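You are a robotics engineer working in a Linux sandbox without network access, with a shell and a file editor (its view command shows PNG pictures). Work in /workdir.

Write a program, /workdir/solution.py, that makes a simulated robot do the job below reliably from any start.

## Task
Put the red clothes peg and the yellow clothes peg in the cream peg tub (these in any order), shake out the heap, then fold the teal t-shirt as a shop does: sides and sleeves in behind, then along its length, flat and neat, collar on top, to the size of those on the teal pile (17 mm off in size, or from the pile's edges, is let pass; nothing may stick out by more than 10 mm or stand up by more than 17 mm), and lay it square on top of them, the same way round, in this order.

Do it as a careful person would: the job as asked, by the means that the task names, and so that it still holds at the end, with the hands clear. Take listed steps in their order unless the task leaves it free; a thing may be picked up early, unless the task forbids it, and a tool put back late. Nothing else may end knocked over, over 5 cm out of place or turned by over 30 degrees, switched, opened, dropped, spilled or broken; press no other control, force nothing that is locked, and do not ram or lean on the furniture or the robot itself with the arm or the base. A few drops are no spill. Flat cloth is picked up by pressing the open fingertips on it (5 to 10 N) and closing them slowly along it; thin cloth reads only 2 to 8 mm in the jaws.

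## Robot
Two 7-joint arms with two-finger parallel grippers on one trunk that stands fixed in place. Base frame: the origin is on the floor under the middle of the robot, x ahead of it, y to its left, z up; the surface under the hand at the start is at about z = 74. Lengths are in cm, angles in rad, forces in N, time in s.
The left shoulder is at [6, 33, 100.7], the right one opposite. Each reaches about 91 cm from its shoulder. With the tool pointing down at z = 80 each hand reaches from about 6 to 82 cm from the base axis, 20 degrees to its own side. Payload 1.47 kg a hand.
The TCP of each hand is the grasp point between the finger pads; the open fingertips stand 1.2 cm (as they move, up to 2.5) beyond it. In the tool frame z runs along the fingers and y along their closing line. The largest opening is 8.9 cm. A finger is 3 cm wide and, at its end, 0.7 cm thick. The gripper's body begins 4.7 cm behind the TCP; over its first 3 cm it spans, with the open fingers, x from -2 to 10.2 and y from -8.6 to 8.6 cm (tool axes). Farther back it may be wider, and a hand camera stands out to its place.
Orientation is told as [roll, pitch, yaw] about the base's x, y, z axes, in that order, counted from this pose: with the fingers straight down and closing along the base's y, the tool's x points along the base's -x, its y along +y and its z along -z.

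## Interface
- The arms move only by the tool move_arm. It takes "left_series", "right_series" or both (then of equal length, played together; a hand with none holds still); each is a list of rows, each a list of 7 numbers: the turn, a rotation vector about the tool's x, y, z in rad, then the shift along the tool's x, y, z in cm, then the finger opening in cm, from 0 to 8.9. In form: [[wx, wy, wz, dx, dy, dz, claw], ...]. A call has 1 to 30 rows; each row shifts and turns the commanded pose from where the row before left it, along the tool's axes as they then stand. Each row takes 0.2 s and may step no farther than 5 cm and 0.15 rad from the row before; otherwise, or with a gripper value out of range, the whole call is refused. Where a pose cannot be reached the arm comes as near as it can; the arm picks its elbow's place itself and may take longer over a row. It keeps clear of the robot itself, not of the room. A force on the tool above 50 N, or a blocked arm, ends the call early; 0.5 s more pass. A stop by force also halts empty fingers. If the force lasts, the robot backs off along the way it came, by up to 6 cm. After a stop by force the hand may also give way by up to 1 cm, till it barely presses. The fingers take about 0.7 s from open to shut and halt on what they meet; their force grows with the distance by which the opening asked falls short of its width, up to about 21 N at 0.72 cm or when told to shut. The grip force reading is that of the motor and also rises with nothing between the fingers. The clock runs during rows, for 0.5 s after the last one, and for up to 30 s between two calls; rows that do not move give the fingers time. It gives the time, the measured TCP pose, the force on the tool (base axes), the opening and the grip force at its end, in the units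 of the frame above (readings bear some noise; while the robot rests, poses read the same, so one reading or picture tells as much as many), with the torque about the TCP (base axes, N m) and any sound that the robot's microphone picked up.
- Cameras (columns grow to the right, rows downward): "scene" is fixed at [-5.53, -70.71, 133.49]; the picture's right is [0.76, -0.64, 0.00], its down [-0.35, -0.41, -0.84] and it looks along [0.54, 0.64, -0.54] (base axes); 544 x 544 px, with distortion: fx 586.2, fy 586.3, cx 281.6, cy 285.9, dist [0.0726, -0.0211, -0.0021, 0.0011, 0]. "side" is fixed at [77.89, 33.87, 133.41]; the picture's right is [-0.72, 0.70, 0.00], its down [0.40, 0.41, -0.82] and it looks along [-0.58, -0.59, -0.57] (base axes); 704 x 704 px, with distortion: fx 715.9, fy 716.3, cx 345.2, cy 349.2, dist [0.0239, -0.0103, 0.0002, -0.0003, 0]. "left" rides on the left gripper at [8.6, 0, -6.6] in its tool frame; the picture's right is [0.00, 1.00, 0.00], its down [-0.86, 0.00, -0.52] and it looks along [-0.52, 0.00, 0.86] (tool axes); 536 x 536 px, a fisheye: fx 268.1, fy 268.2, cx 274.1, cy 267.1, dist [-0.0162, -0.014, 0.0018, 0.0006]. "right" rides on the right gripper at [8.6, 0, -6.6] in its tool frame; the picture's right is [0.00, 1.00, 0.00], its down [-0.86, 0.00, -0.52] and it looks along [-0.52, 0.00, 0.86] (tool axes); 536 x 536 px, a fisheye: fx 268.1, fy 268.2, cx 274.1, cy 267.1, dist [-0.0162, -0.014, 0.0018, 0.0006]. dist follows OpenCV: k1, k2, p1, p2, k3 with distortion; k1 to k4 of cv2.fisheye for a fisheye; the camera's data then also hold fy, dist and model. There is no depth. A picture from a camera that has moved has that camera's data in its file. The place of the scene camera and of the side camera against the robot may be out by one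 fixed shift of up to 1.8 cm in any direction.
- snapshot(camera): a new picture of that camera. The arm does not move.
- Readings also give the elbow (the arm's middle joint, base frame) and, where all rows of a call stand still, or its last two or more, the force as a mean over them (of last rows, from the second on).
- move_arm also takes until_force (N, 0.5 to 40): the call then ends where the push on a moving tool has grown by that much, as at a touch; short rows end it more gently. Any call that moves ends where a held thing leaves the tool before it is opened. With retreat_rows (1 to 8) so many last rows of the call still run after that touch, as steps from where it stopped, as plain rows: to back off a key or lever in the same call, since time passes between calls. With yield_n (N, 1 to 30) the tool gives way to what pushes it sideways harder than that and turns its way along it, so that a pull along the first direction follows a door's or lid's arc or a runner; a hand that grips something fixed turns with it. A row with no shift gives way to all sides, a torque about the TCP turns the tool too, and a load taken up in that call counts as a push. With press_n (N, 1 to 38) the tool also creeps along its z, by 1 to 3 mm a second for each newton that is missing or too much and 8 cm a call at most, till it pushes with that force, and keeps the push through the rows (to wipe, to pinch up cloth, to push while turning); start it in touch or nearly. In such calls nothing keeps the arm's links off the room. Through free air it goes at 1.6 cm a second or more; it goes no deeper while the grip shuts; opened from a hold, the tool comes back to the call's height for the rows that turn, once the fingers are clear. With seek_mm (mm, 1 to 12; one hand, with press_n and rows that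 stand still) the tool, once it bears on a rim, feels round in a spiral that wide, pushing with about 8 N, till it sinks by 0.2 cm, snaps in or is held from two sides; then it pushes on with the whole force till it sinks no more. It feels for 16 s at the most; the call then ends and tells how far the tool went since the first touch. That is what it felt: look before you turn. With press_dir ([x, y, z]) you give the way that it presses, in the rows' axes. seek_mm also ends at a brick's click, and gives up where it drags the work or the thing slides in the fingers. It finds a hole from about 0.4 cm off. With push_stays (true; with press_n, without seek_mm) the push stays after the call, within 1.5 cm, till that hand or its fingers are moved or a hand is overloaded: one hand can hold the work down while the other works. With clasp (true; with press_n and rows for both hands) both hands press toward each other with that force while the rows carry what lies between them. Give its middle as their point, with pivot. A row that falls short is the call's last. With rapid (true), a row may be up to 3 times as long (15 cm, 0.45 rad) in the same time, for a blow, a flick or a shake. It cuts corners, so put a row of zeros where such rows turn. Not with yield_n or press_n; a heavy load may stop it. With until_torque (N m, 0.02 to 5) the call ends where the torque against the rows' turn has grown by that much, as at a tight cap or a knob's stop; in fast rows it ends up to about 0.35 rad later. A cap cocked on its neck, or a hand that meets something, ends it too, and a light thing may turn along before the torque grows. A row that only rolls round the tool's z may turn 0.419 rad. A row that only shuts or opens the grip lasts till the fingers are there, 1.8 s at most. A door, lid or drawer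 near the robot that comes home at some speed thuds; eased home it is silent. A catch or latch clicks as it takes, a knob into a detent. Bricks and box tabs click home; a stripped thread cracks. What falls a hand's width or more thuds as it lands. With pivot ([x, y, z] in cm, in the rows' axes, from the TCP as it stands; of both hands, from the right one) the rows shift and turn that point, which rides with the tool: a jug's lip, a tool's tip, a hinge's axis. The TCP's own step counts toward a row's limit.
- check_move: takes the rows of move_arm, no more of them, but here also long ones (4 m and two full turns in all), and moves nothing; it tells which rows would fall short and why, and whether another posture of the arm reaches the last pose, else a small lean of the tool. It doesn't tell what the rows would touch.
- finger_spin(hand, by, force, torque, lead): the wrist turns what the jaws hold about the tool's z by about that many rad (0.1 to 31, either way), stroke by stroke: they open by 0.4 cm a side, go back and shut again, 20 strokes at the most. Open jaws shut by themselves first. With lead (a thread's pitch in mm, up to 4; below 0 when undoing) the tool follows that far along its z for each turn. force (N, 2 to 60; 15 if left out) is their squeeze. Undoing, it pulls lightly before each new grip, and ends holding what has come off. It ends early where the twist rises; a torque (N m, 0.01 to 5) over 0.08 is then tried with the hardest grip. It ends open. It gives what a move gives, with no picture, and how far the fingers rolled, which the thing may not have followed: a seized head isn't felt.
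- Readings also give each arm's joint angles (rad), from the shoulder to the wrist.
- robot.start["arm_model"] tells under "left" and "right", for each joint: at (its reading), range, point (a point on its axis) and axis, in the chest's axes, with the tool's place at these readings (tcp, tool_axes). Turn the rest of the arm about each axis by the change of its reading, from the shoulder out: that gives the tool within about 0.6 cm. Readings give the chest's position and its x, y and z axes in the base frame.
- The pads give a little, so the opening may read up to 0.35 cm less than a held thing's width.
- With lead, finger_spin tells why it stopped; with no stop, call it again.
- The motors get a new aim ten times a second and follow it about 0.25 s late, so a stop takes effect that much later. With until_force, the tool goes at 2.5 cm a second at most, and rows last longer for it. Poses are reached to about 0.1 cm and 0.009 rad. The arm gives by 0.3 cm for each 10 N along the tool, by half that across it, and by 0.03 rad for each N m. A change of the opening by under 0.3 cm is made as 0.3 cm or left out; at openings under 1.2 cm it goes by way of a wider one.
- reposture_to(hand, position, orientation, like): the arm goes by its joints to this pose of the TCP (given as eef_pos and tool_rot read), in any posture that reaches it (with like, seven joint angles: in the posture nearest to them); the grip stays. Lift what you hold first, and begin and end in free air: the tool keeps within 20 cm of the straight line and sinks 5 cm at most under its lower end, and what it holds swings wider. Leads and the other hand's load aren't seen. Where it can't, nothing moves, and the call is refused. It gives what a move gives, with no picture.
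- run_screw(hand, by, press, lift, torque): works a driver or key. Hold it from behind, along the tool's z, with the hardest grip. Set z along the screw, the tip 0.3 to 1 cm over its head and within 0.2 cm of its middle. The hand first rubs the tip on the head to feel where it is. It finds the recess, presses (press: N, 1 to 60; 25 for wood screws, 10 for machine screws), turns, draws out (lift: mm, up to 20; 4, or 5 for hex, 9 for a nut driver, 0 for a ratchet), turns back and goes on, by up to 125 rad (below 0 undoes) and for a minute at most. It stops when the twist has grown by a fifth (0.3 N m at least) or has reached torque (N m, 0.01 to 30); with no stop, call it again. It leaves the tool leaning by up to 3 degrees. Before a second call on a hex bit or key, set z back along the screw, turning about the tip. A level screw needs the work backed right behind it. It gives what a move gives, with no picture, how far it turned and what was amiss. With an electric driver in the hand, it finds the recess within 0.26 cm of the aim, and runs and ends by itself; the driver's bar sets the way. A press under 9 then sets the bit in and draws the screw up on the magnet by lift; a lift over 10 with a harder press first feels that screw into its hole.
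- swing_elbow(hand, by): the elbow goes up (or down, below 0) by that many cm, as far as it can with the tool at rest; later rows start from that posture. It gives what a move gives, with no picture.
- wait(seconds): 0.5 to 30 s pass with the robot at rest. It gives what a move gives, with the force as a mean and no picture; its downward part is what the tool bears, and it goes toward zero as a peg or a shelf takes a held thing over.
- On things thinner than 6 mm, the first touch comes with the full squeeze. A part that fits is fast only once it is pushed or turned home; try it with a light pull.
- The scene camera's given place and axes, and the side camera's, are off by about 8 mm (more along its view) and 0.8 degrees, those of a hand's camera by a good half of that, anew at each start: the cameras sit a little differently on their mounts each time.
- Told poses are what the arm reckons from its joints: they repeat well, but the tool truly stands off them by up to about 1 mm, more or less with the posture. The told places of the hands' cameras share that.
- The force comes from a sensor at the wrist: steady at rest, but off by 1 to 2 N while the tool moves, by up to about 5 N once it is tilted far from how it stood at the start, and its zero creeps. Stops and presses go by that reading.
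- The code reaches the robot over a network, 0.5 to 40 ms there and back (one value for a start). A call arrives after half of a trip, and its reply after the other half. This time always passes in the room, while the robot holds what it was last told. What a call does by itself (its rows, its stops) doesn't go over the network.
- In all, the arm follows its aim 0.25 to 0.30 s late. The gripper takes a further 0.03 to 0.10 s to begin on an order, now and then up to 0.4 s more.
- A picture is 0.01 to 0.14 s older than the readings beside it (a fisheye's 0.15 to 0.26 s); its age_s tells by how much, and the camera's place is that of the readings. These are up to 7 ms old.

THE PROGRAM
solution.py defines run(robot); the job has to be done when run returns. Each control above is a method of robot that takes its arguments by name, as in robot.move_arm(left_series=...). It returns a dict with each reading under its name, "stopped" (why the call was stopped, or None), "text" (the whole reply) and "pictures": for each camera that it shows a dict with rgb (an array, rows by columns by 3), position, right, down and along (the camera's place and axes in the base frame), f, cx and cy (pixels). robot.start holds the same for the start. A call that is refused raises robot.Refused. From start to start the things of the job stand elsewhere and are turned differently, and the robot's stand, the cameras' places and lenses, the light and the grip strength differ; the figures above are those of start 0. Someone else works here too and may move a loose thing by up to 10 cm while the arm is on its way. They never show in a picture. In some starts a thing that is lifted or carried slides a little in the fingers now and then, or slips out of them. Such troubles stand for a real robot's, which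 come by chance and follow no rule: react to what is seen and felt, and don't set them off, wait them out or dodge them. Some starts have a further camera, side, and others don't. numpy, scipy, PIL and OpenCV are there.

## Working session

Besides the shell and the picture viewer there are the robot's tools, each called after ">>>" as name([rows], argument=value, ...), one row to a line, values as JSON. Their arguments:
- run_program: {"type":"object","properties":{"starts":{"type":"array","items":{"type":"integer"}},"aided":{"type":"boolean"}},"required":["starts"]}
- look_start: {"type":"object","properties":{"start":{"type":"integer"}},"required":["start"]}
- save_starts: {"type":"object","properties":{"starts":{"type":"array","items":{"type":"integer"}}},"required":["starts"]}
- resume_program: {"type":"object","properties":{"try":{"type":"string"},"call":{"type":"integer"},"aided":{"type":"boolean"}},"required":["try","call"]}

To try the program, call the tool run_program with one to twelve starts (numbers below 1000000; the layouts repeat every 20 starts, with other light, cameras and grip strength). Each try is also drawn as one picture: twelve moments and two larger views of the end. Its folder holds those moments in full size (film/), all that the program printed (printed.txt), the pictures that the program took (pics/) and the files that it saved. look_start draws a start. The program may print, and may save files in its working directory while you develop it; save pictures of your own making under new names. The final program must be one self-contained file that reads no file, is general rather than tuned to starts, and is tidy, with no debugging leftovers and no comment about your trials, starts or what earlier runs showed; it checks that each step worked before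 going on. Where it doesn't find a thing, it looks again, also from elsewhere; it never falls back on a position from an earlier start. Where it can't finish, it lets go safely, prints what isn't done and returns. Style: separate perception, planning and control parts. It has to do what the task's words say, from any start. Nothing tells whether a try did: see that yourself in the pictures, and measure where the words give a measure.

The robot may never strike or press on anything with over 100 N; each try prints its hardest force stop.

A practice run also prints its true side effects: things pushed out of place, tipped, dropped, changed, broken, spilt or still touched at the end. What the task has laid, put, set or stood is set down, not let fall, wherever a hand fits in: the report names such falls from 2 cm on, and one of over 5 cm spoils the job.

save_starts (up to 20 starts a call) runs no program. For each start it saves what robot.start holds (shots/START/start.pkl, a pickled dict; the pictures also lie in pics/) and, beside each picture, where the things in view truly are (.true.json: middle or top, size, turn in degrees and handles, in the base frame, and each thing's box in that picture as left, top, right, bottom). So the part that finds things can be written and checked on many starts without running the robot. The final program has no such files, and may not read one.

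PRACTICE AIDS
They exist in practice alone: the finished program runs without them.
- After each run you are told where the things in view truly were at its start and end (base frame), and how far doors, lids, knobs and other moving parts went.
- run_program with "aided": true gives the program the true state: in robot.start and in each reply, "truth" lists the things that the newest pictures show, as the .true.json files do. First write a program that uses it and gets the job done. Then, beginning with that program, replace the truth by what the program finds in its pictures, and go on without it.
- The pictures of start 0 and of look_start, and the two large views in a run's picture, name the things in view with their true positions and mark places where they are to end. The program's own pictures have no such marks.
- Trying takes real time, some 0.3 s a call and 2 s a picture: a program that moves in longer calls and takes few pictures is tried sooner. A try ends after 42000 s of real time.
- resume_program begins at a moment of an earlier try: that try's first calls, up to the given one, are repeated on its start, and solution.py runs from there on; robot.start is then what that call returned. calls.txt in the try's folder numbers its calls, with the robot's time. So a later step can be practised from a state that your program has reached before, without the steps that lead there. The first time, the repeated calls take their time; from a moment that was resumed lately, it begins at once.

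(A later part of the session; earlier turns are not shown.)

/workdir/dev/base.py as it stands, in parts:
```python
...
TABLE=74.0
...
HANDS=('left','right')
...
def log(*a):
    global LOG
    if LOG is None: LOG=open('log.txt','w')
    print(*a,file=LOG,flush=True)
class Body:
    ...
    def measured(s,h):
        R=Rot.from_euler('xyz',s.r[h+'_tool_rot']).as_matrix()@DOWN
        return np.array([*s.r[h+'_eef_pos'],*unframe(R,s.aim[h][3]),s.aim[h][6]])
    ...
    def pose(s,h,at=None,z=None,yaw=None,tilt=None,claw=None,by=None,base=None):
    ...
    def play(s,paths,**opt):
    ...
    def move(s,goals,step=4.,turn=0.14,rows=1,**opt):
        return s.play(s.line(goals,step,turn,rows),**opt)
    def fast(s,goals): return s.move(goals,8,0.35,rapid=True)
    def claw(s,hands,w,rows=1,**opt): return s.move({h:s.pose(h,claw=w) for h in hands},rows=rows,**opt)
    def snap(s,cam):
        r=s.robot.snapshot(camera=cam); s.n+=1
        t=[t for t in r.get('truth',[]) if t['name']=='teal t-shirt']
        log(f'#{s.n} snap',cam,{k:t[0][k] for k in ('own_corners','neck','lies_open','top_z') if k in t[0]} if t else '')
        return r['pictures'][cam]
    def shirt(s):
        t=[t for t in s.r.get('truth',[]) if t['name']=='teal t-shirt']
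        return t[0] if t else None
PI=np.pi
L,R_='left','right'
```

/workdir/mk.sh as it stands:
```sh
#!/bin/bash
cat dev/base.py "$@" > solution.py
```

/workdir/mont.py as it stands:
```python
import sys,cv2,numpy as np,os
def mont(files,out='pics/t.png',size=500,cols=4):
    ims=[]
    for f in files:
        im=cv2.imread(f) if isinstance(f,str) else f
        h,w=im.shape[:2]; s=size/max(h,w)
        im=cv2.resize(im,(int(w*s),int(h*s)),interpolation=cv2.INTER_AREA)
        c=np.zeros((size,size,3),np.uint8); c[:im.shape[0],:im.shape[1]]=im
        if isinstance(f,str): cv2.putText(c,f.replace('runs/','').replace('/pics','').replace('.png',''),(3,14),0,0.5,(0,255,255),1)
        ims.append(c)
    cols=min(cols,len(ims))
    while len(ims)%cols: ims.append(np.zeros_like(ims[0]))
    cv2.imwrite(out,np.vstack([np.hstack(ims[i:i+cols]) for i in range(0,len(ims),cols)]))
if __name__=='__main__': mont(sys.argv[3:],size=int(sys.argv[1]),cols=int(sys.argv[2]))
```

View /workdir/pics/t.png

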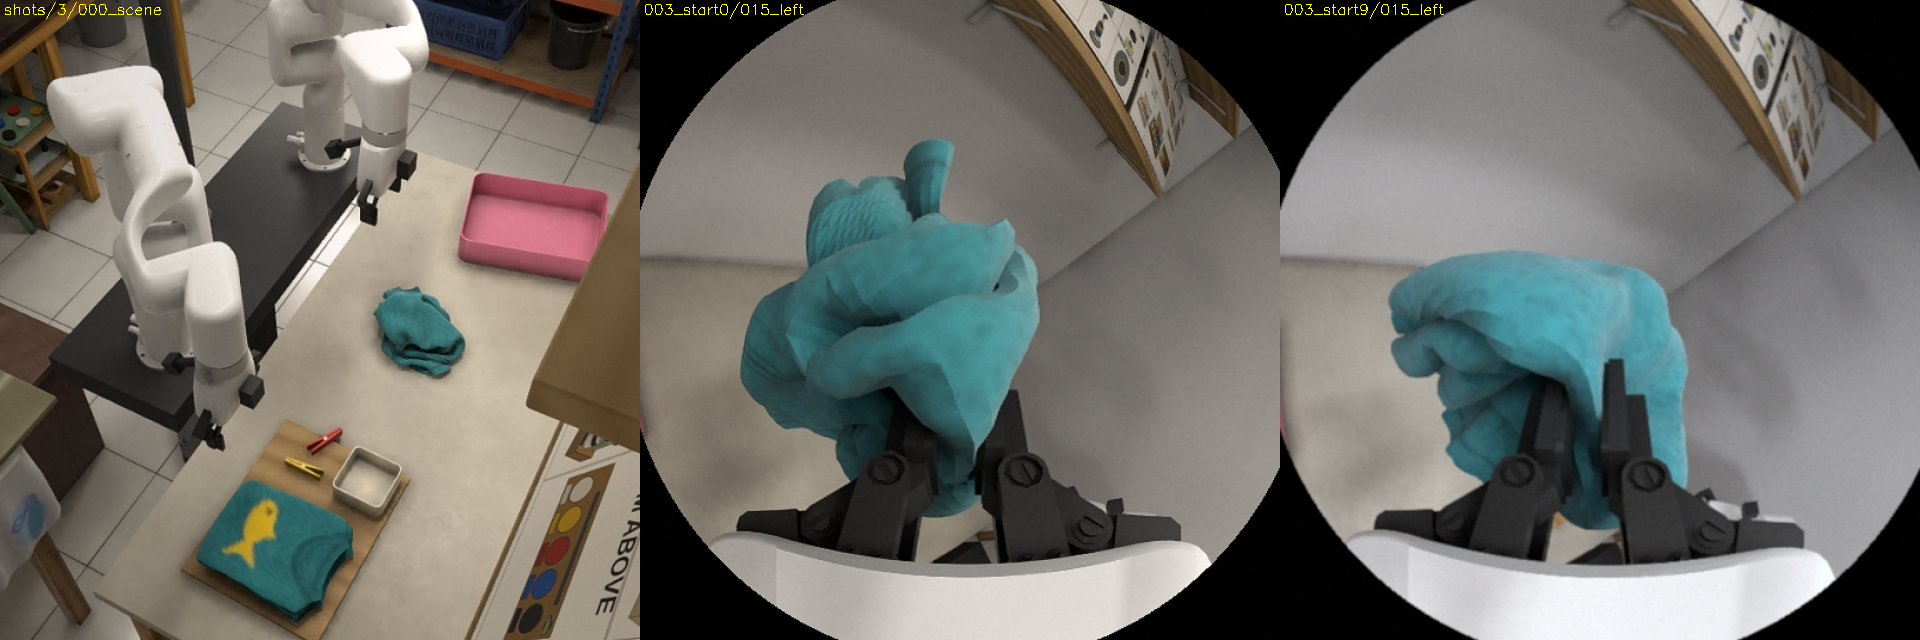

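View /workdir/pics/t2.png

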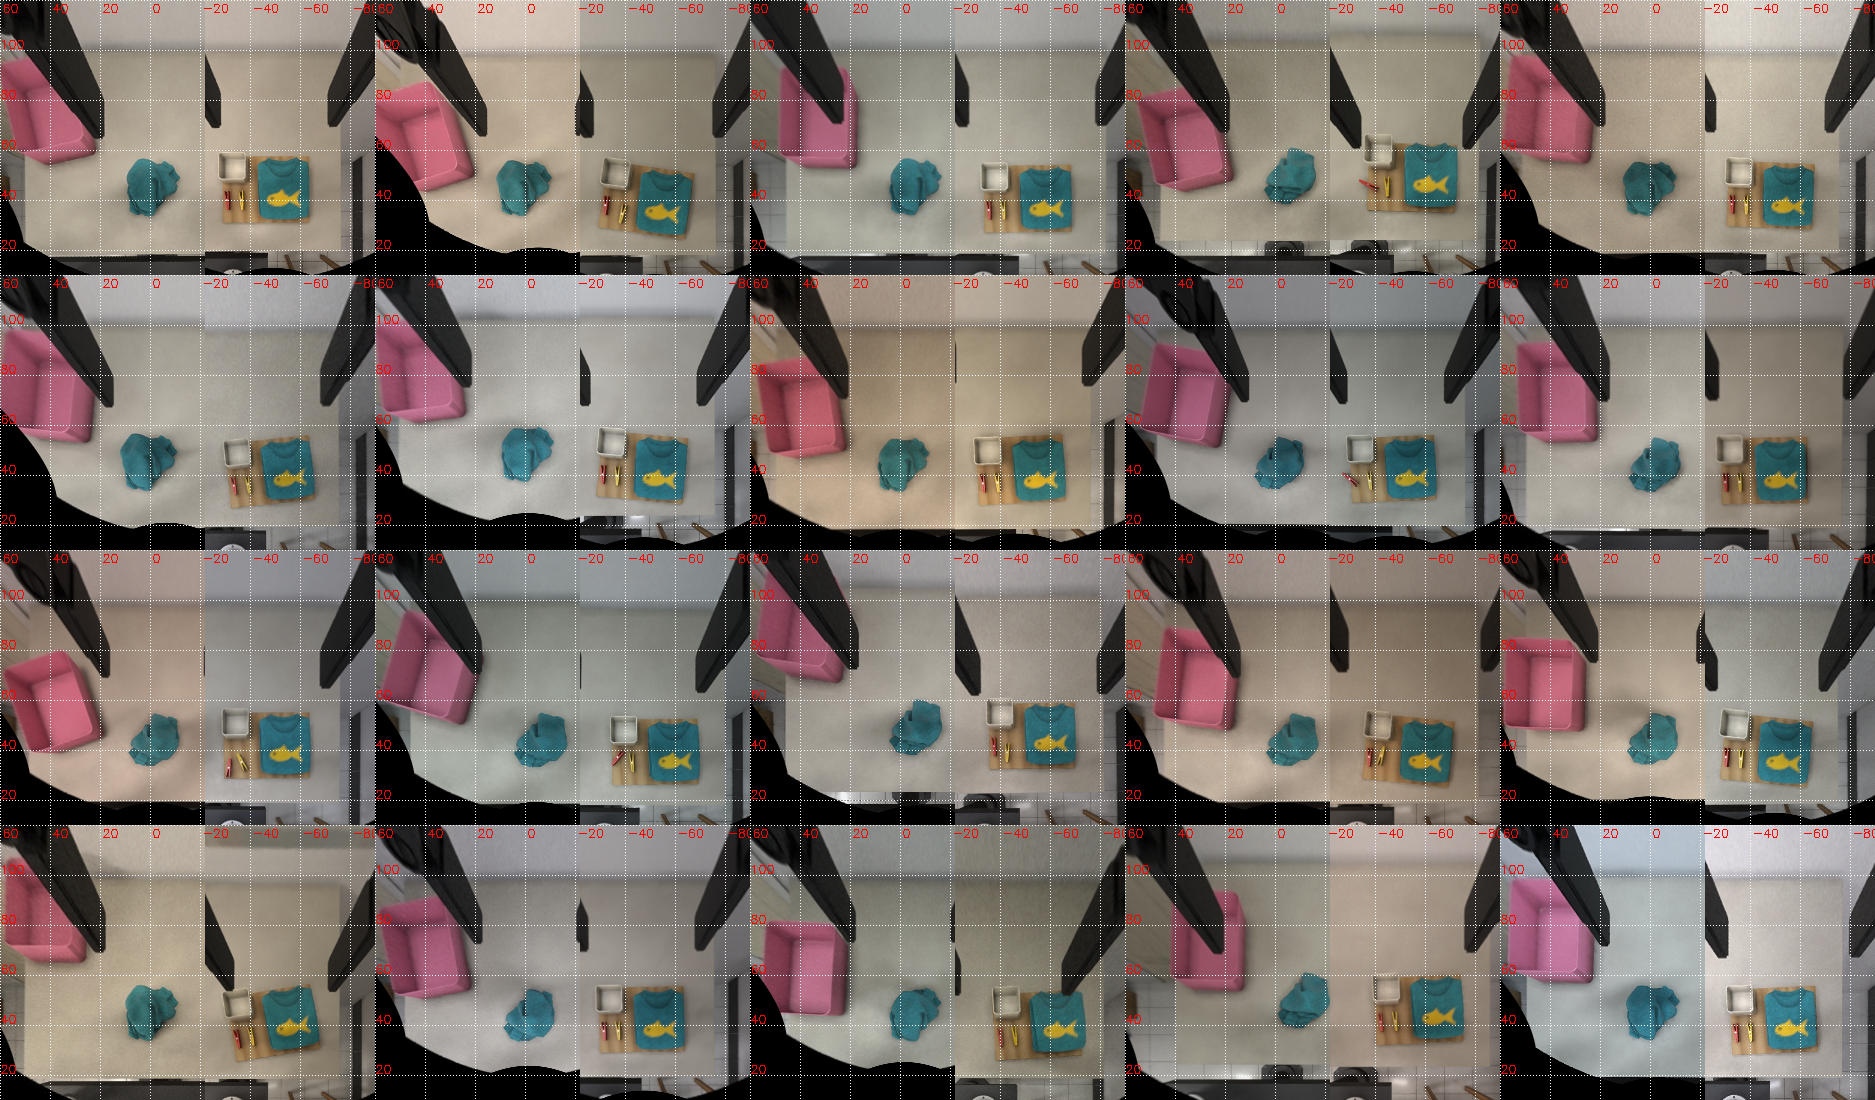

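```bash
cd /workdir; df -h . | tail -1
python3 - <<'E'
s=open('/workdir/dev/base.py').read()
s=s.replace("def snap(s,cam):","def snap(s,cam,tag=None):")
s=s.replace("""        return r['pictures'][cam]
""","""        p=r['pictures'][cam]
        if tag:
            pickle.dump(dict(p,truth=r.get('truth'),tool=s.measured(cam) if cam in HANDS else None),open(f'v_{tag}_{cam}.pkl','wb'))
            cv2.imwrite(f'v_{tag}_{cam}.png',p['rgb'][...,::-1])
        return p
""")
s+='''
import os
def start_no(): return int(os.getcwd().split('start')[-1].split('_')[0])
def ext(w): return np.sqrt(5.5**2-(3.55-(8.9-w)/2)**2)-3.0
def yaw_for(h,p,direction):
    """yaw that puts the camera on the side `direction` (angle)"""
    az=np.arctan2(p[1]-(33 if h=='left' else -33),p[0]-6)
    return az+(direction+PI-az)%(2*PI)
def pinch(b,spots,w=4.,force=7,close_rows=4,above=8):
    """spots: hand -> (x,y,yaw[,tx,ty])"""
    top={h:b.pose(h,at=[s[0],s[1],TABLE+ext(w)+above],yaw=s[2],tilt=s[3:5] if len(s)>3 else [0,0],claw=w) for h,s in spots.items()}
    b.fast(top)
    b.move({h:b.pose(h,z=TABLE+ext(w)+0.5) for h in spots},step=3)
    b.play({h:np.array([b.pose(h,claw=c) for c in [w]*3+list(np.linspace(w,0,close_rows+1)[1:])]) for h in spots},press_n=force)
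    return {h:b.r[h+'_finger_gap'] for h in spots}
def survey(b,tag,c=(45,0)):
    b.fast({L:[b.pose(L,z=max(b.aim[L][2],95),claw=8.9),b.pose(L,at=[c[0],c[1]+13,112],yaw=PI,tilt=[0,0],claw=8.9)],
            R_:[b.pose(R_,z=max(b.aim[R_][2],95),claw=8.9),b.pose(R_,at=[c[0],c[1]-13,112],yaw=PI,tilt=[0,0],claw=8.9)]})
    return b.snap(L,tag),b.snap(R_,tag)
'''
open('/workdir/dev/base.py','w').write(s)
E
cat > dev/e2.py <<'E'
def run(robot):
    b=Body(robot); n=start_no()
    k=[0,1,4,5,7,15,8,9,10,13,14,16].index(n)
    w=[3,4.5,6][k%3]; shake=[0,1,2,1,2,0,2,0,1,1,2,0][k]; fling=k%2
    log('variant',w,shake,fling)
    survey(b,'a')
    t=b.shirt(); c=np.array(t['centre'][:2]); S=sorted([np.array(p[:2]) for p in t['own_corners'][2:]],key=lambda p:-p[1])
    spots={}
    for h,p in zip(HANDS,S):
        d=(p-c)/np.linalg.norm(p-c); q=p-1.2*d
        spots[h]=(*q,yaw_for(h,q,np.arctan2(d[1],d[0])))
    pinch(b,spots,w)
    b.snap(L,'b');b.snap(R_,'b')
    yc=-3; Y={L:1.5*PI,R_:0.5*PI}; sg={L:1,R_:-1}
    b.move({h:[b.pose(h,z=82),b.pose(h,at=[45,yc+sg[h]*20,116],yaw=Y[h])] for h in HANDS},step=5,turn=0.15,rapid=True)
    b.move({h:b.pose(h,by=[0,sg[h]*10,0]) for h in HANDS},step=0.5,until_force=4)
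    b.snap('side','c');b.snap('scene','c');b.snap(L,'c')
    b.move({h:b.pose(h,by=[0,-sg[h]*0.7,0]) for h in HANDS})
    if shake==1: b.play({h:np.array([b.pose(h,by=[0,0,d]) for d in (8,-4,8,-4,8,0,0)]) for h in HANDS},rapid=True)
    if shake==2: b.play({h:np.array([b.pose(h,by=[d,0,0]) for d in (7,-7,7,-7,7,0,0)]) for h in HANDS},rapid=True)
    b.snap('side','d');b.snap('scene','d');b.snap(R_,'d')
    if fling:
        b.play({h:np.array([b.pose(h,at=[x,b.aim[h][1],z]) for x,z in [(38,116),(30,116),(36,116),(48,114),(60,108),(60,98),(52,90),(44,86),(38,83),(33,81),(29,79),(27,78)]]) for h in HANDS},rapid=True)
    else:
        b.move({h:[b.pose(h,at=[x,b.aim[h][1],z]) for x,z in [(60,116),(62,110),(45,90),(27,78)]] for h in HANDS},step=4.5)
    b.snap('side','e')
    b.claw(HANDS,4)
    survey(b,'f')
    b.snap('side','f')
E
./mk.sh dev/e2.py
```

```text
/dev/vda        252G  1.5G   80G   2% /
```

>>> run_program(starts=[0,1,4,5,7,15,8,9,10,13,14,16], aided=true)

```text
start 0: the program ran to its end; ended at 26 s after 24 calls; force stops 0; side effects: none; picture: runs/004_start0/film.png
truly, at the start (base frame, cm): red clothes peg middle [39.1, -31.4, 75.6], turned -86.0 degrees; peg tub top [50.6, -34.5, 75.2], turned -90.0 degrees; yellow clothes peg middle [39.1, -36.9, 75.6], turned -86.0 degrees; teal t-shirt middle [44.9, 0.3, 77.0], its own corners (two of the hem, then the upper outer ends) [[37.8, -0.5, 74.2], [43.3, 0.1, 74.1], [48.5, -9.9, 74.1], [38.9, 7.8, 74.1]], the middle of its top edge [53.5, -2.4, 74.4], 20% lying open; folded teal t-shirt middle [43.1, -52.6, 77.9], turned -89.0 degrees; folded teal t-shirt middle [44.1, -52.2, 75.8], turned -92.0 degrees; plywood shirt board middle [43.6, -45.9, 74.4], turned -90.0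 degrees; cream peg tub middle [50.6, -34.5, 76.8], turned -90.0 degrees
truly, at the end (base frame, cm): red clothes peg middle [39.1, -31.4, 75.6], turned -86.0 degrees; peg tub top [50.6, -34.5, 75.2], turned -90.0 degrees; yellow clothes peg middle [39.1, -36.9, 75.6], turned -86.0 degrees; teal t-shirt middle [35.2, -0.8, 74.6], its own corners (two of the hem, then the upper outer ends) [[52.9, 16.4, 75.3], [55.1, -14.8, 74.5], [28.5, -25.8, 75.1], [29.9, 18.5, 75.3]], the middle of its top edge [36.9, -2.3, 74.6], 68% lying open; cream peg tub middle [50.6, -34.5, 76.8], turned -90.0 degrees

start 1: the program ran to its end; ended at 23 s after 25 calls; force stops 0; side effects: none; picture: runs/004_start1/film.png
truly, at the start (base frame, cm): red clothes peg middle [38.3, -33.5, 75.6], turned -95.0 degrees; peg tub top [49.2, -38.2, 75.2], turned -99.0 degrees; yellow clothes peg middle [35.1, -39.7, 75.6], turned -104.0 degrees; teal t-shirt middle [44.9, 0.3, 77.0], its own corners (two of the hem, then the upper outer ends) [[37.8, -0.5, 74.2], [43.3, 0.1, 74.1], [48.5, -9.9, 74.1], [38.9, 7.8, 74.1]], the middle of its top edge [53.5, -2.4, 74.4], 20% lying open; folded teal t-shirt middle [39.1, -55.1, 77.9], turned -97.0 degrees; folded teal t-shirt middle [40.1, -55.4, 75.8], turned -100.0 degrees; plywood shirt board middle [40.6, -48.5, 74.4], turned -99.0 degrees; cream peg tub middle [49.2, -38.2, 76.8], turned -99.0 degrees
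truly, at the end (base frame, cm): red clothes peg middle [38.3, -33.5, 75.6], turned -95.0 degrees; peg tub top [49.2, -38.2, 75.2], turned -99.0 degrees; yellow clothes peg middle [35.1, -39.7, 75.6], turned -104.0 degrees; teal t-shirt middle [40.2, -18.5, 75.7], its own corners (two of the hem, then the upper outer ends) [[40.7, -31.2, 74.7], [35.9, -24.0, 75.1], [27.4, -23.9, 75.7], [40.8, -12.5, 74.5]], the middle of its top edge [47.2, -23.8, 74.2], 28% lying open; cream peg tub middle [49.2, -38.2, 76.8], turned -99.0 degrees; pink washing tub middle [60.5, 33.7, 77.5], turned 17.0 degrees

start 4: the program ran to its end; ended at 30 s after 25 calls; force stops 0; side effects: none; picture: runs/004_start4/film.png
truly, at the start (base frame, cm): red clothes peg middle [38.2, -33.6, 75.6], turned -88.0 degrees; peg tub top [49.6, -37.1, 75.2], turned -92.0 degrees; yellow clothes peg middle [38.0, -39.1, 75.6], turned -88.0 degrees; teal t-shirt middle [44.9, 0.3, 77.0], its own corners (two of the hem, then the upper outer ends) [[37.8, -0.5, 74.2], [43.3, 0.1, 74.1], [48.5, -9.9, 74.1], [38.9, 7.8, 74.1]], the middle of its top edge [53.5, -2.4, 74.4], 20% lying open; folded teal t-shirt middle [41.3, -54.9, 77.9], turned -91.0 degrees; folded teal t-shirt middle [42.3, -54.8, 75.8], turned -94.0 degrees; plywood shirt board middle [42.1, -48.3, 74.4], turned -92.0 degrees; cream peg tub middle [49.6, -37.1, 76.8], turned -92.0 degrees
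truly, at the end (base frame, cm): red clothes peg middle [38.2, -33.6, 75.6], turned -88.0 degrees; peg tub top [49.6, -37.1, 75.2], turned -92.0 degrees; yellow clothes peg middle [38.0, -39.1, 75.6], turned -88.0 degrees; teal t-shirt middle [43.4, 16.9, 75.5], its own corners (two of the hem, then the upper outer ends) [[50.8, 28.2, 74.2], [51.2, 18.7, 74.2], [63.2, 11.6, 75.2], [28.3, 22.1, 75.6]], the middle of its top edge [43.0, 19.5, 75.8], 38% lying open; cream peg tub middle [49.6, -37.1, 76.8], turned -92.0 degrees

start 5: the program ran to its end; ended at 30 s after 25 calls; force stops 0; side effects: none; picture: runs/004_start5/film.png
truly, at the start (base frame, cm): red clothes peg middle [35.3, -33.8, 75.6], turned -80.0 degrees; peg tub top [47.1, -35.6, 75.2], turned -84.0 degrees; yellow clothes peg middle [35.9, -39.3, 75.6], turned -80.0 degrees; teal t-shirt middle [44.9, 0.3, 77.0], its own corners (two of the hem, then the upper outer ends) [[37.8, -0.5, 74.2], [43.3, 0.1, 74.1], [48.5, -9.9, 74.1], [38.9, 7.8, 74.1]], the middle of its top edge [53.5, -2.4, 74.4], 20% lying open; folded teal t-shirt middle [41.4, -54.4, 77.9], turned -83.0 degrees; cream peg tub middle [47.1, -35.6, 76.8], turned -84.0 degrees; folded teal t-shirt middle [42.6, -53.5, 75.8], turned -86.0 degrees; plywood shirt board middle [41.3, -47.8, 74.4], turned -84.0 degrees
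truly, at the end (base frame, cm): red clothes peg middle [35.3, -33.8, 75.6], turned -80.0 degrees; peg tub top [47.1, -35.6, 75.2], turned -84.0 degrees; yellow clothes peg middle [35.9, -39.3, 75.6], turned -80.0 degrees; teal t-shirt middle [34.8, -0.7, 74.6], its own corners (two of the hem, then the upper outer ends) [[52.6, 14.3, 75.3], [49.2, -13.5, 74.2], [28.2, -24.6, 74.9], [30.0, 19.9, 74.2]], the middle of its top edge [35.5, -2.0, 74.6], 68% lying open; cream peg tub middle [47.1, -35.6, 76.8], turned -84.0 degrees

start 7: the program ran to its end; ended at 26 s after 25 calls; force stops 0; side effects: none; picture: runs/004_start7/film.png
truly, at the start (base frame, cm): red clothes peg middle [37.4, -33.7, 75.6], turned -83.0 degrees; peg tub top [49.0, -36.1, 75.2], turned -87.0 degrees; yellow clothes peg middle [37.7, -39.2, 75.6], turned -83.0 degrees; teal t-shirt middle [44.9, 0.3, 77.0], its own corners (two of the hem, then the upper outer ends) [[37.8, -0.5, 74.2], [43.3, 0.1, 74.1], [48.5, -9.9, 74.1], [38.9, 7.8, 74.1]], the middle of its top edge [53.5, -2.4, 74.4], 20% lying open; folded teal t-shirt middle [42.5, -54.7, 77.9], turned -86.0 degrees; folded teal t-shirt middle [43.7, -54.0, 75.8], turned -88.0 degrees; cream peg tub middle [49.0, -36.1, 76.8], turned -87.0 degrees; plywood shirt board middle [42.6, -48.0, 74.4], turned -87.0 degrees
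truly, at the end (base frame, cm): red clothes peg middle [37.4, -33.7, 75.6], turned -83.0 degrees; peg tub top [49.0, -36.1, 75.2], turned -87.0 degrees; yellow clothes peg middle [37.7, -39.2, 75.6], turned -83.0 degrees; teal t-shirt middle [29.9, -5.2, 75.4], its own corners (two of the hem, then the upper outer ends) [[38.8, -9.5, 74.2], [37.2, -18.3, 74.6], [28.3, -23.8, 74.3], [27.7, 15.0, 74.4]], the middle of its top edge [38.4, -2.4, 74.9], 42% lying open; cream peg tub middle [49.0, -36.1, 76.8], turned -87.0 degrees

start 15: the program ran to its end; ended at 26 s after 24 calls; force stops 0; side effects: none; picture: runs/004_start15/film.png
truly, at the start (base frame, cm): red clothes peg middle [34.7, -35.4, 75.6], turned -76.0 degrees; peg tub top [46.6, -36.5, 75.2], turned -80.0 degrees; yellow clothes peg middle [35.7, -40.9, 75.6], turned -76.0 degrees; teal t-shirt middle [44.9, 0.3, 77.0], its own corners (two of the hem, then the upper outer ends) [[37.8, -0.5, 74.2], [43.3, 0.1, 74.1], [48.5, -9.9, 74.1], [38.9, 7.8, 74.1]], the middle of its top edge [53.5, -2.4, 74.4], 20% lying open; folded teal t-shirt middle [42.2, -55.6, 77.9], turned -79.0 degrees; folded teal t-shirt middle [43.3, -54.4, 75.8], turned -82.0 degrees; plywood shirt board middle [41.6, -49.0, 74.4], turned -80.0 degrees; cream peg tub middle [46.6, -36.5, 76.8], turned -80.0 degrees
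truly, at the end (base frame, cm): red clothes peg middle [34.7, -35.4, 75.6], turned -76.0 degrees; peg tub top [46.6, -36.5, 75.2], turned -80.0 degrees; yellow clothes peg middle [35.7, -40.9, 75.6], turned -76.0 degrees; teal t-shirt middle [29.2, -0.9, 75.5], its own corners (two of the hem, then the upper outer ends) [[38.8, -5.4, 74.1], [34.6, -11.7, 75.1], [26.2, -18.9, 74.1], [28.2, 17.8, 75.3]], the middle of its top edge [39.1, 0.4, 74.2], 32% lying open; cream peg tub middle [46.6, -36.5, 76.8], turned -80.0 degrees

start 8: the program ran to its end; ended at 32 s after 25 calls; force stops 0; side effects: none; picture: runs/004_start8/film.png
truly, at the start (base frame, cm): red clothes peg middle [37.8, -29.9, 75.6], turned 140.0 degrees; peg tub top [48.6, -34.7, 75.2], turned -88.0 degrees; yellow clothes peg middle [37.3, -37.6, 75.6], turned -84.0 degrees; teal t-shirt middle [43.1, -2.2, 77.0], its own corners (two of the hem, then the upper outer ends) [[50.2, -1.5, 74.2], [44.7, -2.1, 74.1], [39.5, 7.9, 74.1], [49.1, -9.8, 74.1]], the middle of its top edge [34.5, 0.4, 74.4], 20% lying open; folded teal t-shirt middle [41.9, -53.1, 77.9], turned -86.0 degrees; folded teal t-shirt middle [43.1, -52.5, 75.8], turned -89.0 degrees; plywood shirt board middle [42.1, -46.4, 74.4], turned -88.0 degrees; cream peg tub middle [48.6, -34.7, 76.8], turned -88.0 degrees
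truly, at the end (base frame, cm): red clothes peg middle [37.8, -29.9, 75.6], turned 140.0 degrees; peg tub top [48.6, -34.7, 75.2], turned -88.0 degrees; yellow clothes peg middle [37.3, -37.6, 75.6], turned -84.0 degrees; teal t-shirt middle [40.3, 21.4, 75.8], its own corners (two of the hem, then the upper outer ends) [[43.2, 25.8, 79.2], [37.2, 23.4, 77.9], [26.9, 26.0, 75.1], [59.9, 17.3, 74.2]], the middle of its top edge [47.9, 25.8, 79.3], 34% lying open; cream peg tub middle [48.6, -34.7, 76.8], turned -88.0 degrees

start 9: the program ran to its end; ended at 22 s after 24 calls; force stops 0; side effects: none; picture: runs/004_start9/film.png
truly, at the start (base frame, cm): red clothes peg middle [37.0, -30.7, 75.6], turned -85.0 degrees; peg tub top [48.5, -33.6, 75.2], turned -89.0 degrees; yellow clothes peg middle [37.1, -36.2, 75.6], turned -85.0 degrees; teal t-shirt middle [43.1, -2.3, 77.0], its own corners (two of the hem, then the upper outer ends) [[50.2, -1.5, 74.2], [44.7, -2.1, 74.1], [39.5, 7.9, 74.1], [49.1, -9.8, 74.1]], the middle of its top edge [34.5, 0.4, 74.4], 20% lying open; folded teal t-shirt middle [41.3, -51.8, 77.9], turned -88.0 degrees; folded teal t-shirt middle [42.3, -51.4, 75.8], turned -90.0 degrees; plywood shirt board middle [41.7, -45.2, 74.4], turned -89.0 degrees; cream peg tub middle [48.5, -33.6, 76.8], turned -89.0 degrees
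truly, at the end (base frame, cm): red clothes peg middle [37.0, -30.7, 75.6], turned -85.0 degrees; peg tub top [48.5, -33.6, 75.2], turned -89.0 degrees; yellow clothes peg middle [37.1, -36.2, 75.6], turned -85.0 degrees; teal t-shirt middle [29.0, -4.9, 75.7], its own corners (two of the hem, then the upper outer ends) [[40.4, -1.0, 75.3], [34.9, 4.1, 74.8], [27.3, 14.9, 74.5], [27.6, -24.5, 74.4]], the middle of its top edge [37.5, -7.2, 74.2], 30% lying open; cream peg tub middle [48.5, -33.6, 76.8], turned -89.0 degrees

start 10: the program ran to its end; ended at 30 s after 25 calls; force stops 0; side effects: none; picture: runs/004_start10/film.png
truly, at the start (base frame, cm): red clothes peg middle [32.8, -31.8, 75.6], turned 84.0 degrees; peg tub top [48.8, -34.7, 75.2], turned -89.0 degrees; yellow clothes peg middle [34.9, -36.7, 75.6], turned 117.0 degrees; teal t-shirt middle [43.1, -2.3, 77.0], its own corners (two of the hem, then the upper outer ends) [[50.2, -1.5, 74.2], [44.7, -2.1, 74.1], [39.5, 7.9, 74.1], [49.1, -9.8, 74.1]], the middle of its top edge [34.5, 0.4, 74.4], 20% lying open; folded teal t-shirt middle [41.5, -53.0, 77.9], turned -88.0 degrees; folded teal t-shirt middle [42.5, -52.5, 75.8], turned -91.0 degrees; plywood shirt board middle [41.9, -46.3, 74.4], turned -89.0 degrees; cream peg tub middle [48.8, -34.7, 76.8], turned -89.0 degrees
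truly, at the end (base frame, cm): red clothes peg middle [32.8, -31.8, 75.6], turned 84.0 degrees; peg tub top [48.8, -34.7, 75.2], turned -89.0 degrees; yellow clothes peg middle [34.9, -36.7, 75.6], turned 117.0 degrees; teal t-shirt middle [34.2, -9.6, 74.7], its own corners (two of the hem, then the upper outer ends) [[53.8, -23.6, 74.2], [53.1, 6.7, 74.3], [25.4, 13.0, 74.2], [25.9, -26.9, 75.3]], the middle of its top edge [35.2, -8.1, 74.2], 67% lying open; cream peg tub middle [48.8, -34.7, 76.8], turned -89.0 degrees; pink washing tub middle [55.5, 33.7, 77.5], turned 19.0 degrees

start 13: the program ran to its end; ended at 30 s after 25 calls; force stops 0; side effects: none; picture: runs/004_start13/film.png
truly, at the start (base frame, cm): red clothes peg middle [37.2, -38.1, 75.6], turned -92.0 degrees; peg tub top [48.3, -42.3, 75.2], turned -96.0 degrees; yellow clothes peg middle [37.6, -42.8, 75.6], turned 75.0 degrees; teal t-shirt middle [43.1, -7.2, 77.0], its own corners (two of the hem, then the upper outer ends) [[50.2, -6.5, 74.2], [44.7, -7.1, 74.1], [39.5, 2.9, 74.1], [49.1, -14.8, 74.1]], the middle of its top edge [34.5, -4.6, 74.4], 20% lying open; folded teal t-shirt middle [38.9, -59.6, 77.9], turned -95.0 degrees; folded teal t-shirt middle [39.9, -59.8, 75.8], turned -97.0 degrees; plywood shirt board middle [40.1, -53.0, 74.4], turned -96.0 degrees; cream peg tub middle [48.3, -42.3, 76.8], turned -96.0 degrees; pink washing tub middle [63.4, 26.5, 77.5], turned -8.0 degrees
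truly, at the end (base frame, cm): red clothes peg middle [37.2, -38.1, 75.6], turned -92.0 degrees; peg tub top [48.3, -42.3, 75.2], turned -96.0 degrees; yellow clothes peg middle [37.6, -42.8, 75.6], turned 75.0 degrees; teal t-shirt middle [34.4, -12.2, 75.4], its own corners (two of the hem, then the upper outer ends) [[52.3, -18.4, 75.9], [48.6, -1.1, 74.7], [20.7, -10.8, 74.5], [28.7, -25.0, 74.1]], the middle of its top edge [35.8, -7.5, 74.2], 47% lying open; pink washing tub middle [63.4, 26.5, 77.5], turned -8.0 degrees

start 14: the program ran to its end; ended at 32 s after 25 calls; force stops 0; side effects: none; picture: runs/004_start14/film.png
truly, at the start (base frame, cm): red clothes peg middle [37.5, -32.4, 75.6], turned -92.0 degrees; peg tub top [48.6, -36.6, 75.2], turned -96.0 degrees; yellow clothes peg middle [36.9, -37.9, 75.6], turned -92.0 degrees; teal t-shirt middle [43.1, -2.2, 77.0], its own corners (two of the hem, then the upper outer ends) [[50.2, -1.5, 74.2], [44.7, -2.1, 74.1], [39.5, 7.9, 74.1], [49.1, -9.8, 74.1]], the middle of its top edge [34.5, 0.4, 74.4], 20% lying open; folded teal t-shirt middle [39.2, -53.9, 77.9], turned -95.0 degrees; folded teal t-shirt middle [40.2, -54.1, 75.8], turned -97.0 degrees; plywood shirt board middle [40.4, -47.3, 74.4], turned -96.0 degrees; cream peg tub middle [48.6, -36.6, 76.8], turned -96.0 degrees
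truly, at the end (base frame, cm): red clothes peg middle [37.5, -32.4, 75.6], turned -92.0 degrees; peg tub top [48.6, -36.6, 75.2], turned -96.0 degrees; yellow clothes peg middle [36.9, -37.9, 75.6], turned -92.0 degrees; teal t-shirt middle [41.1, 16.1, 75.8], its own corners (two of the hem, then the upper outer ends) [[41.0, 24.5, 74.4], [35.6, 20.2, 75.5], [25.7, 18.8, 74.6], [64.9, 16.2, 74.2]], the middle of its top edge [45.8, 21.1, 75.4], 30% lying open; cream peg tub middle [48.6, -36.6, 76.8], turned -96.0 degrees

start 16: the program ran to its end; ended at 26 s after 24 calls; force stops 0; side effects: none; picture: runs/004_start16/film.png
truly, at the start (base frame, cm): red clothes peg middle [37.5, -32.1, 75.6], turned -85.0 degrees; peg tub top [49.1, -34.9, 75.2], turned -89.0 degrees; yellow clothes peg middle [37.6, -37.6, 75.6], turned -85.0 degrees; teal t-shirt middle [43.1, -2.3, 77.0], its own corners (two of the hem, then the upper outer ends) [[50.2, -1.5, 74.2], [44.7, -2.1, 74.1], [39.5, 7.9, 74.1], [49.1, -9.8, 74.1]], the middle of its top edge [34.5, 0.4, 74.4], 20% lying open; folded teal t-shirt middle [41.8, -53.2, 77.9], turned -88.0 degrees; folded teal t-shirt middle [42.8, -52.7, 75.8], turned -91.0 degrees; plywood shirt board middle [42.2, -46.5, 74.4], turned -89.0 degrees; cream peg tub middle [49.1, -34.9, 76.8], turned -89.0 degrees
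truly, at the end (base frame, cm): red clothes peg middle [37.5, -32.1, 75.6], turned -85.0 degrees; peg tub top [49.1, -34.9, 75.2], turned -89.0 degrees; yellow clothes peg middle [37.6, -37.6, 75.6], turned -85.0 degrees; teal t-shirt middle [35.2, -7.0, 74.8], its own corners (two of the hem, then the upper outer ends) [[53.8, -24.5, 74.2], [53.4, 7.2, 74.1], [27.7, 17.1, 74.1], [25.6, -23.9, 74.3]], the middle of its top edge [36.6, -6.2, 74.3], 67% lying open; cream peg tub middle [49.1, -34.9, 76.8], turned -89.0 degrees
```

```bash
cd /workdir; cat runs/004_start0/log.txt | cut -c1-260; ls -l --time-style=full-iso runs/004*/log.txt runs/004*/solution.py | awk '{print $7,$9}'
```

```text
variant 3 0 0
#1 t=2.4 rt=8 n=9 l [45.04, 12.92, 112.08, 3.15, -0.0, -0.0] err=[0.04, -0.08, 0.08] F=[0.1, -0.1, -0.1] gap=8.89 g=0.1 {'rapid': True}  
#1 t=2.4 rt=8 n=9 r [45.05, -13.03, 111.99, 3.14, -0.01, 0.0] err=[0.05, -0.03, -0.01] F=[0.6, 0.0, -0.1] gap=8.89 g=0.0 {'rapid': True}  
#2 snap left {'own_corners': [[37.8, -0.5, 74.2], [43.3, 0.1, 74.1], [48.5, -9.9, 74.1], [38.9, 7.8, 74.1]], 'neck': [53.5, -2.4, 74.4], 'lies_open': 0.2, 'top_z': 83.8}
#3 snap right {'own_corners': [[37.8, -0.5, 74.2], [43.3, 0.1, 74.1], [48.5, -9.9, 74.1], [38.9, 7.8, 74.1]], 'neck': [53.5, -2.4, 74.4], 'lies_open': 0.2, 'top_z': 83.8}
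#4 t=4.4 rt=6 n=7 l [39.67, 6.81, 84.54, 5.39, -0.0, 0.0] err=[0.02, -0.05, 0.07] F=[0.0, -0.7, 0.4] gap=3.01 g=0.1 {'rapid': True}  
#4 t=4.4 rt=6 n=7 r [48.07, -8.64, 84.54, 1.91, 0.0, 0.0] err=[-0.03, 0.13, 0.07] F=[0.3, 0.4, 0.3] gap=3.01 g=0.1 {'rapid': True}  
#5 t=5.6 rt=46 n=3 l [39.78, 6.73, 77.28, 5.38, -0.01, -0.0] err=[0.13, -0.13, 0.31] F=[-0.8, 0.8, 6.8] gap=3.01 g=0.7   
#5 t=5.6 rt=46 n=3 r [48.07, -8.75, 77.04, 1.91, 0.0, 0.0] err=[-0.03, 0.02, 0.07] F=[-0.1, 0.1, 0.6] gap=3.01 g=0.2   
#6 t=12.5 rt=505 n=7 l [39.75, 6.66, 77.31, 5.39, -0.01, -0.0] err=[0.1, -0.2, 0.34] F=[-0.7, -0.6, 7.0] gap=0.59 g=17.4 {'press_n': 7}  
#6 t=12.5 rt=505 n=7 r [48.12, -8.73, 76.89, 1.91, 0.01, 0.01] err=[0.02, 0.04, -0.08] F=[-1.8, -0.6, 7.0] gap=0.66 g=2.0 {'press_n': 7}  
#7 snap left {'own_corners': [[37.7, -0.7, 74.2], [43.3, 0.0, 74.1], [48.4, -9.6, 74.1], [39.0, 7.9, 74.1]], 'neck': [53.5, -2.4, 74.4], 'lies_open': 0.19, 'top_z': 81.9}
#8 snap right {'own_corners': [[37.7, -0.7, 74.2], [43.3, 0.0, 74.1], [48.4, -9.6, 74.1], [39.0, 7.9, 74.1]], 'neck': [53.5, -2.4, 74.4], 'lies_open': 0.19, 'top_z': 81.9}
#9 t=14.9 rt=117 n=9 l [45.09, 17.0, 115.67, 4.71, -0.0, 0.0] err=[0.09, 0.0, -0.33] F=[0.6, -0.5, -1.3] gap=0.35 g=11.4 {'rapid': True}  
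#9 t=14.9 rt=117 n=9 r [44.62, -22.79, 115.71, 1.57, 0.0, -0.0] err=[-0.38, 0.21, -0.29] F=[0.2, 0.9, -0.3] gap=0.24 g=20.9 {'rapid': True}  
#10 t=16.7 rt=78 n=21 l [45.07, 18.8, 115.86, 4.71, -0.01, -0.0] err=[0.07, -8.2, -0.14] F=[0.2, -3.5, -0.6] gap=0.32 g=20.7 {'until_force': 4} stopped in row 6 (left hand): the force on the tool changed by as much as was asked; the commanded pose now lies on 
#10 t=16.7 rt=78 n=21 r [44.7, -24.64, 115.85, 1.57, 0.0, -0.0] err=[-0.3, 8.36, -0.15] F=[0.4, 3.7, -0.4] gap=0.24 g=20.8 {'until_force': 4} stopped in row 6 (left hand): the force on the tool changed by as much as was asked; the commanded pose now lies on th
#11 snap side {'own_corners': [[42.1, 15.6, 85.3], [43.2, -14.2, 85.4], [45.2, -25.5, 112.7], [45.3, 20.5, 111.2]], 'neck': [45.1, -0.6, 103.9], 'lies_open': 0.14, 'top_z': 114.5}
#12 snap scene {'own_corners': [[41.9, 15.5, 85.4], [43.3, -14.3, 85.4], [45.2, -25.5, 112.7], [45.3, 20.5, 111.2]], 'neck': [45.4, -0.7, 103.9], 'lies_open': 0.14, 'top_z': 114.5}
#13 snap left {'own_corners': [[42.1, 15.5, 85.4], [43.3, -14.2, 85.4], [45.2, -25.5, 112.7], [45.3, 20.5, 111.2]], 'neck': [45.1, -0.6, 103.9], 'lies_open': 0.13, 'top_z': 114.5}
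#14 t=17.6 rt=23 n=1 l [45.07, 18.19, 115.78, 4.71, -0.0, 0.0] err=[0.0, 0.09, -0.08] F=[0.4, -1.9, -0.2] gap=0.32 g=21.1   
#14 t=17.6 rt=23 n=1 r [44.71, -24.03, 115.84, 1.57, 0.0, -0.0] err=[0.01, -0.09, -0.01] F=[0.3, 1.9, -0.4] gap=0.24 g=19.9   
#15 snap side {'own_corners': [[42.1, 16.0, 85.0], [43.6, -14.2, 84.7], [45.2, -25.0, 112.6], [45.4, 20.1, 111.1]], 'neck': [45.3, -0.6, 103.1], 'lies_open': 0.13, 'top_z': 114.4}
#16 snap scene {'own_corners': [[42.1, 16.0, 85.0], [43.6, -14.2, 84.6], [45.2, -25.0, 112.6], [45.4, 20.1, 111.1]], 'neck': [45.3, -0.6, 103.1], 'lies_open': 0.13, 'top_z': 114.4}
#17 snap right {'own_corners': [[42.1, 16.0, 85.0], [43.6, -14.2, 84.6], [45.2, -25.0, 112.6], [45.4, 20.0, 111.1]], 'neck': [45.2, -0.6, 103.1], 'lies_open': 0.13, 'top_z': 114.4}
#18 t=21.9 rt=132 n=16 l [26.96, 18.38, 78.05, 4.71, -0.0, -0.0] err=[-0.04, 0.28, 0.05] F=[0.4, -2.2, 0.5] gap=0.32 g=21.4   
#18 t=21.9 rt=132 n=16 r [26.93, -24.14, 77.96, 1.57, 0.0, -0.0] err=[-0.07, -0.2, -0.04] F=[0.5, 2.4, -0.1] gap=0.24 g=20.0   
#19 snap side {'own_corners': [[53.8, 17.0, 75.2], [54.3, -14.5, 74.6], [27.4, -25.1, 74.8], [28.9, 20.2, 75.3]], 'neck': [36.5, -0.6, 74.6], 'lies_open': 0.66, 'top_z': 77.5}
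#20 t=23.1 rt=34 n=1 l [26.94, 18.34, 78.02, 4.71, 0.0, 0.0] err=[-0.06, 0.24, 0.02] F=[0.0, -0.2, 0.0] gap=3.99 g=0.0   
#20 t=23.1 rt=34 n=1 r [26.96, -24.12, 77.97, 1.57, 0.0, -0.0] err=[-0.04, -0.18, -0.03] F=[0.3, -0.1, -0.1] gap=4.03 g=0.0   
#21 t=25.8 rt=32 n=7 l [45.0, 13.07, 111.91, 3.15, 0.0, 0.0] err=[0.0, 0.07, -0.09] F=[0.1, -0.1, -0.1] gap=8.86 g=0.1 {'rapid': True}  
#21 t=25.8 rt=32 n=7 r [45.01, -13.08, 112.0, 3.14, -0.0, 0.0] err=[0.01, -0.08, 0.0] F=[0.2, -0.1, 0.0] gap=8.86 g=0.1 {'rapid': True}  
#22 snap left {'own_corners': [[52.9, 16.4, 75.3], [55.1, -14.8, 74.5], [28.5, -25.8, 75.1], [29.9, 18.5, 75.3]], 'neck': [36.9, -2.3, 74.6], 'lies_open': 0.68, 'top_z': 77.5}
#23 snap right {'own_corners': [[52.9, 16.4, 75.3], [55.1, -14.8, 74.5], [28.5, -25.8, 75.1], [29.9, 18.5, 75.3]], 'neck': [36.9, -2.3, 74.6], 'lies_open': 0.68, 'top_z': 77.5}
#24 snap side {'own_corners': [[52.9, 16.4, 75.3], [55.1, -14.8, 74.5], [28.5, -25.8, 75.1], [29.9, 18.5, 75.3]], 'neck': [36.9, -2.3, 74.6], 'lies_open': 0.68, 'top_z': 77.5}
02:35:05.887856413 runs/004_start0/log.txt
02:18:03.680979814 runs/004_start0/solution.py
02:32:00.835848607 runs/004_start1/log.txt
02:17:17.572955265 runs/004_start1/solution.py
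02:38:39.219865411 runs/004_start10/log.txt
02:18:01.784938448 runs/004_start10/solution.py
02:36:27.711859864 runs/004_start13/log.txt
02:17:16.806855047 runs/004_start13/solution.py
02:37:30.731862522 runs/004_start14/log.txt
02:17:16.795416389 runs/004_start14/solution.py
02:36:37.271860267 runs/004_start15/log.txt
02:18:03.763667013 runs/004_start15/solution.py
02:36:06.671858976 runs/004_start16/log.txt
02:17:16.765861238 runs/004_start16/solution.py
02:38:52.619865976 runs/004_start4/log.txt
02:17:17.948554603 runs/004_start4/solution.py
02:34:23.695854633 runs/004_start5/log.txt
02:18:04.073987975 runs/004_start5/solution.py
02:34:44.955855530 runs/004_start7/log.txt
02:18:04.982726105 runs/004_start7/solution.py
02:36:45.435860611 runs/004_start8/log.txt
02:17:18.053322448 runs/004_start8/solution.py
02:32:58.807851053 runs/004_start9/log.txt
02:18:00.269418564 runs/004_start9/solution.py
```

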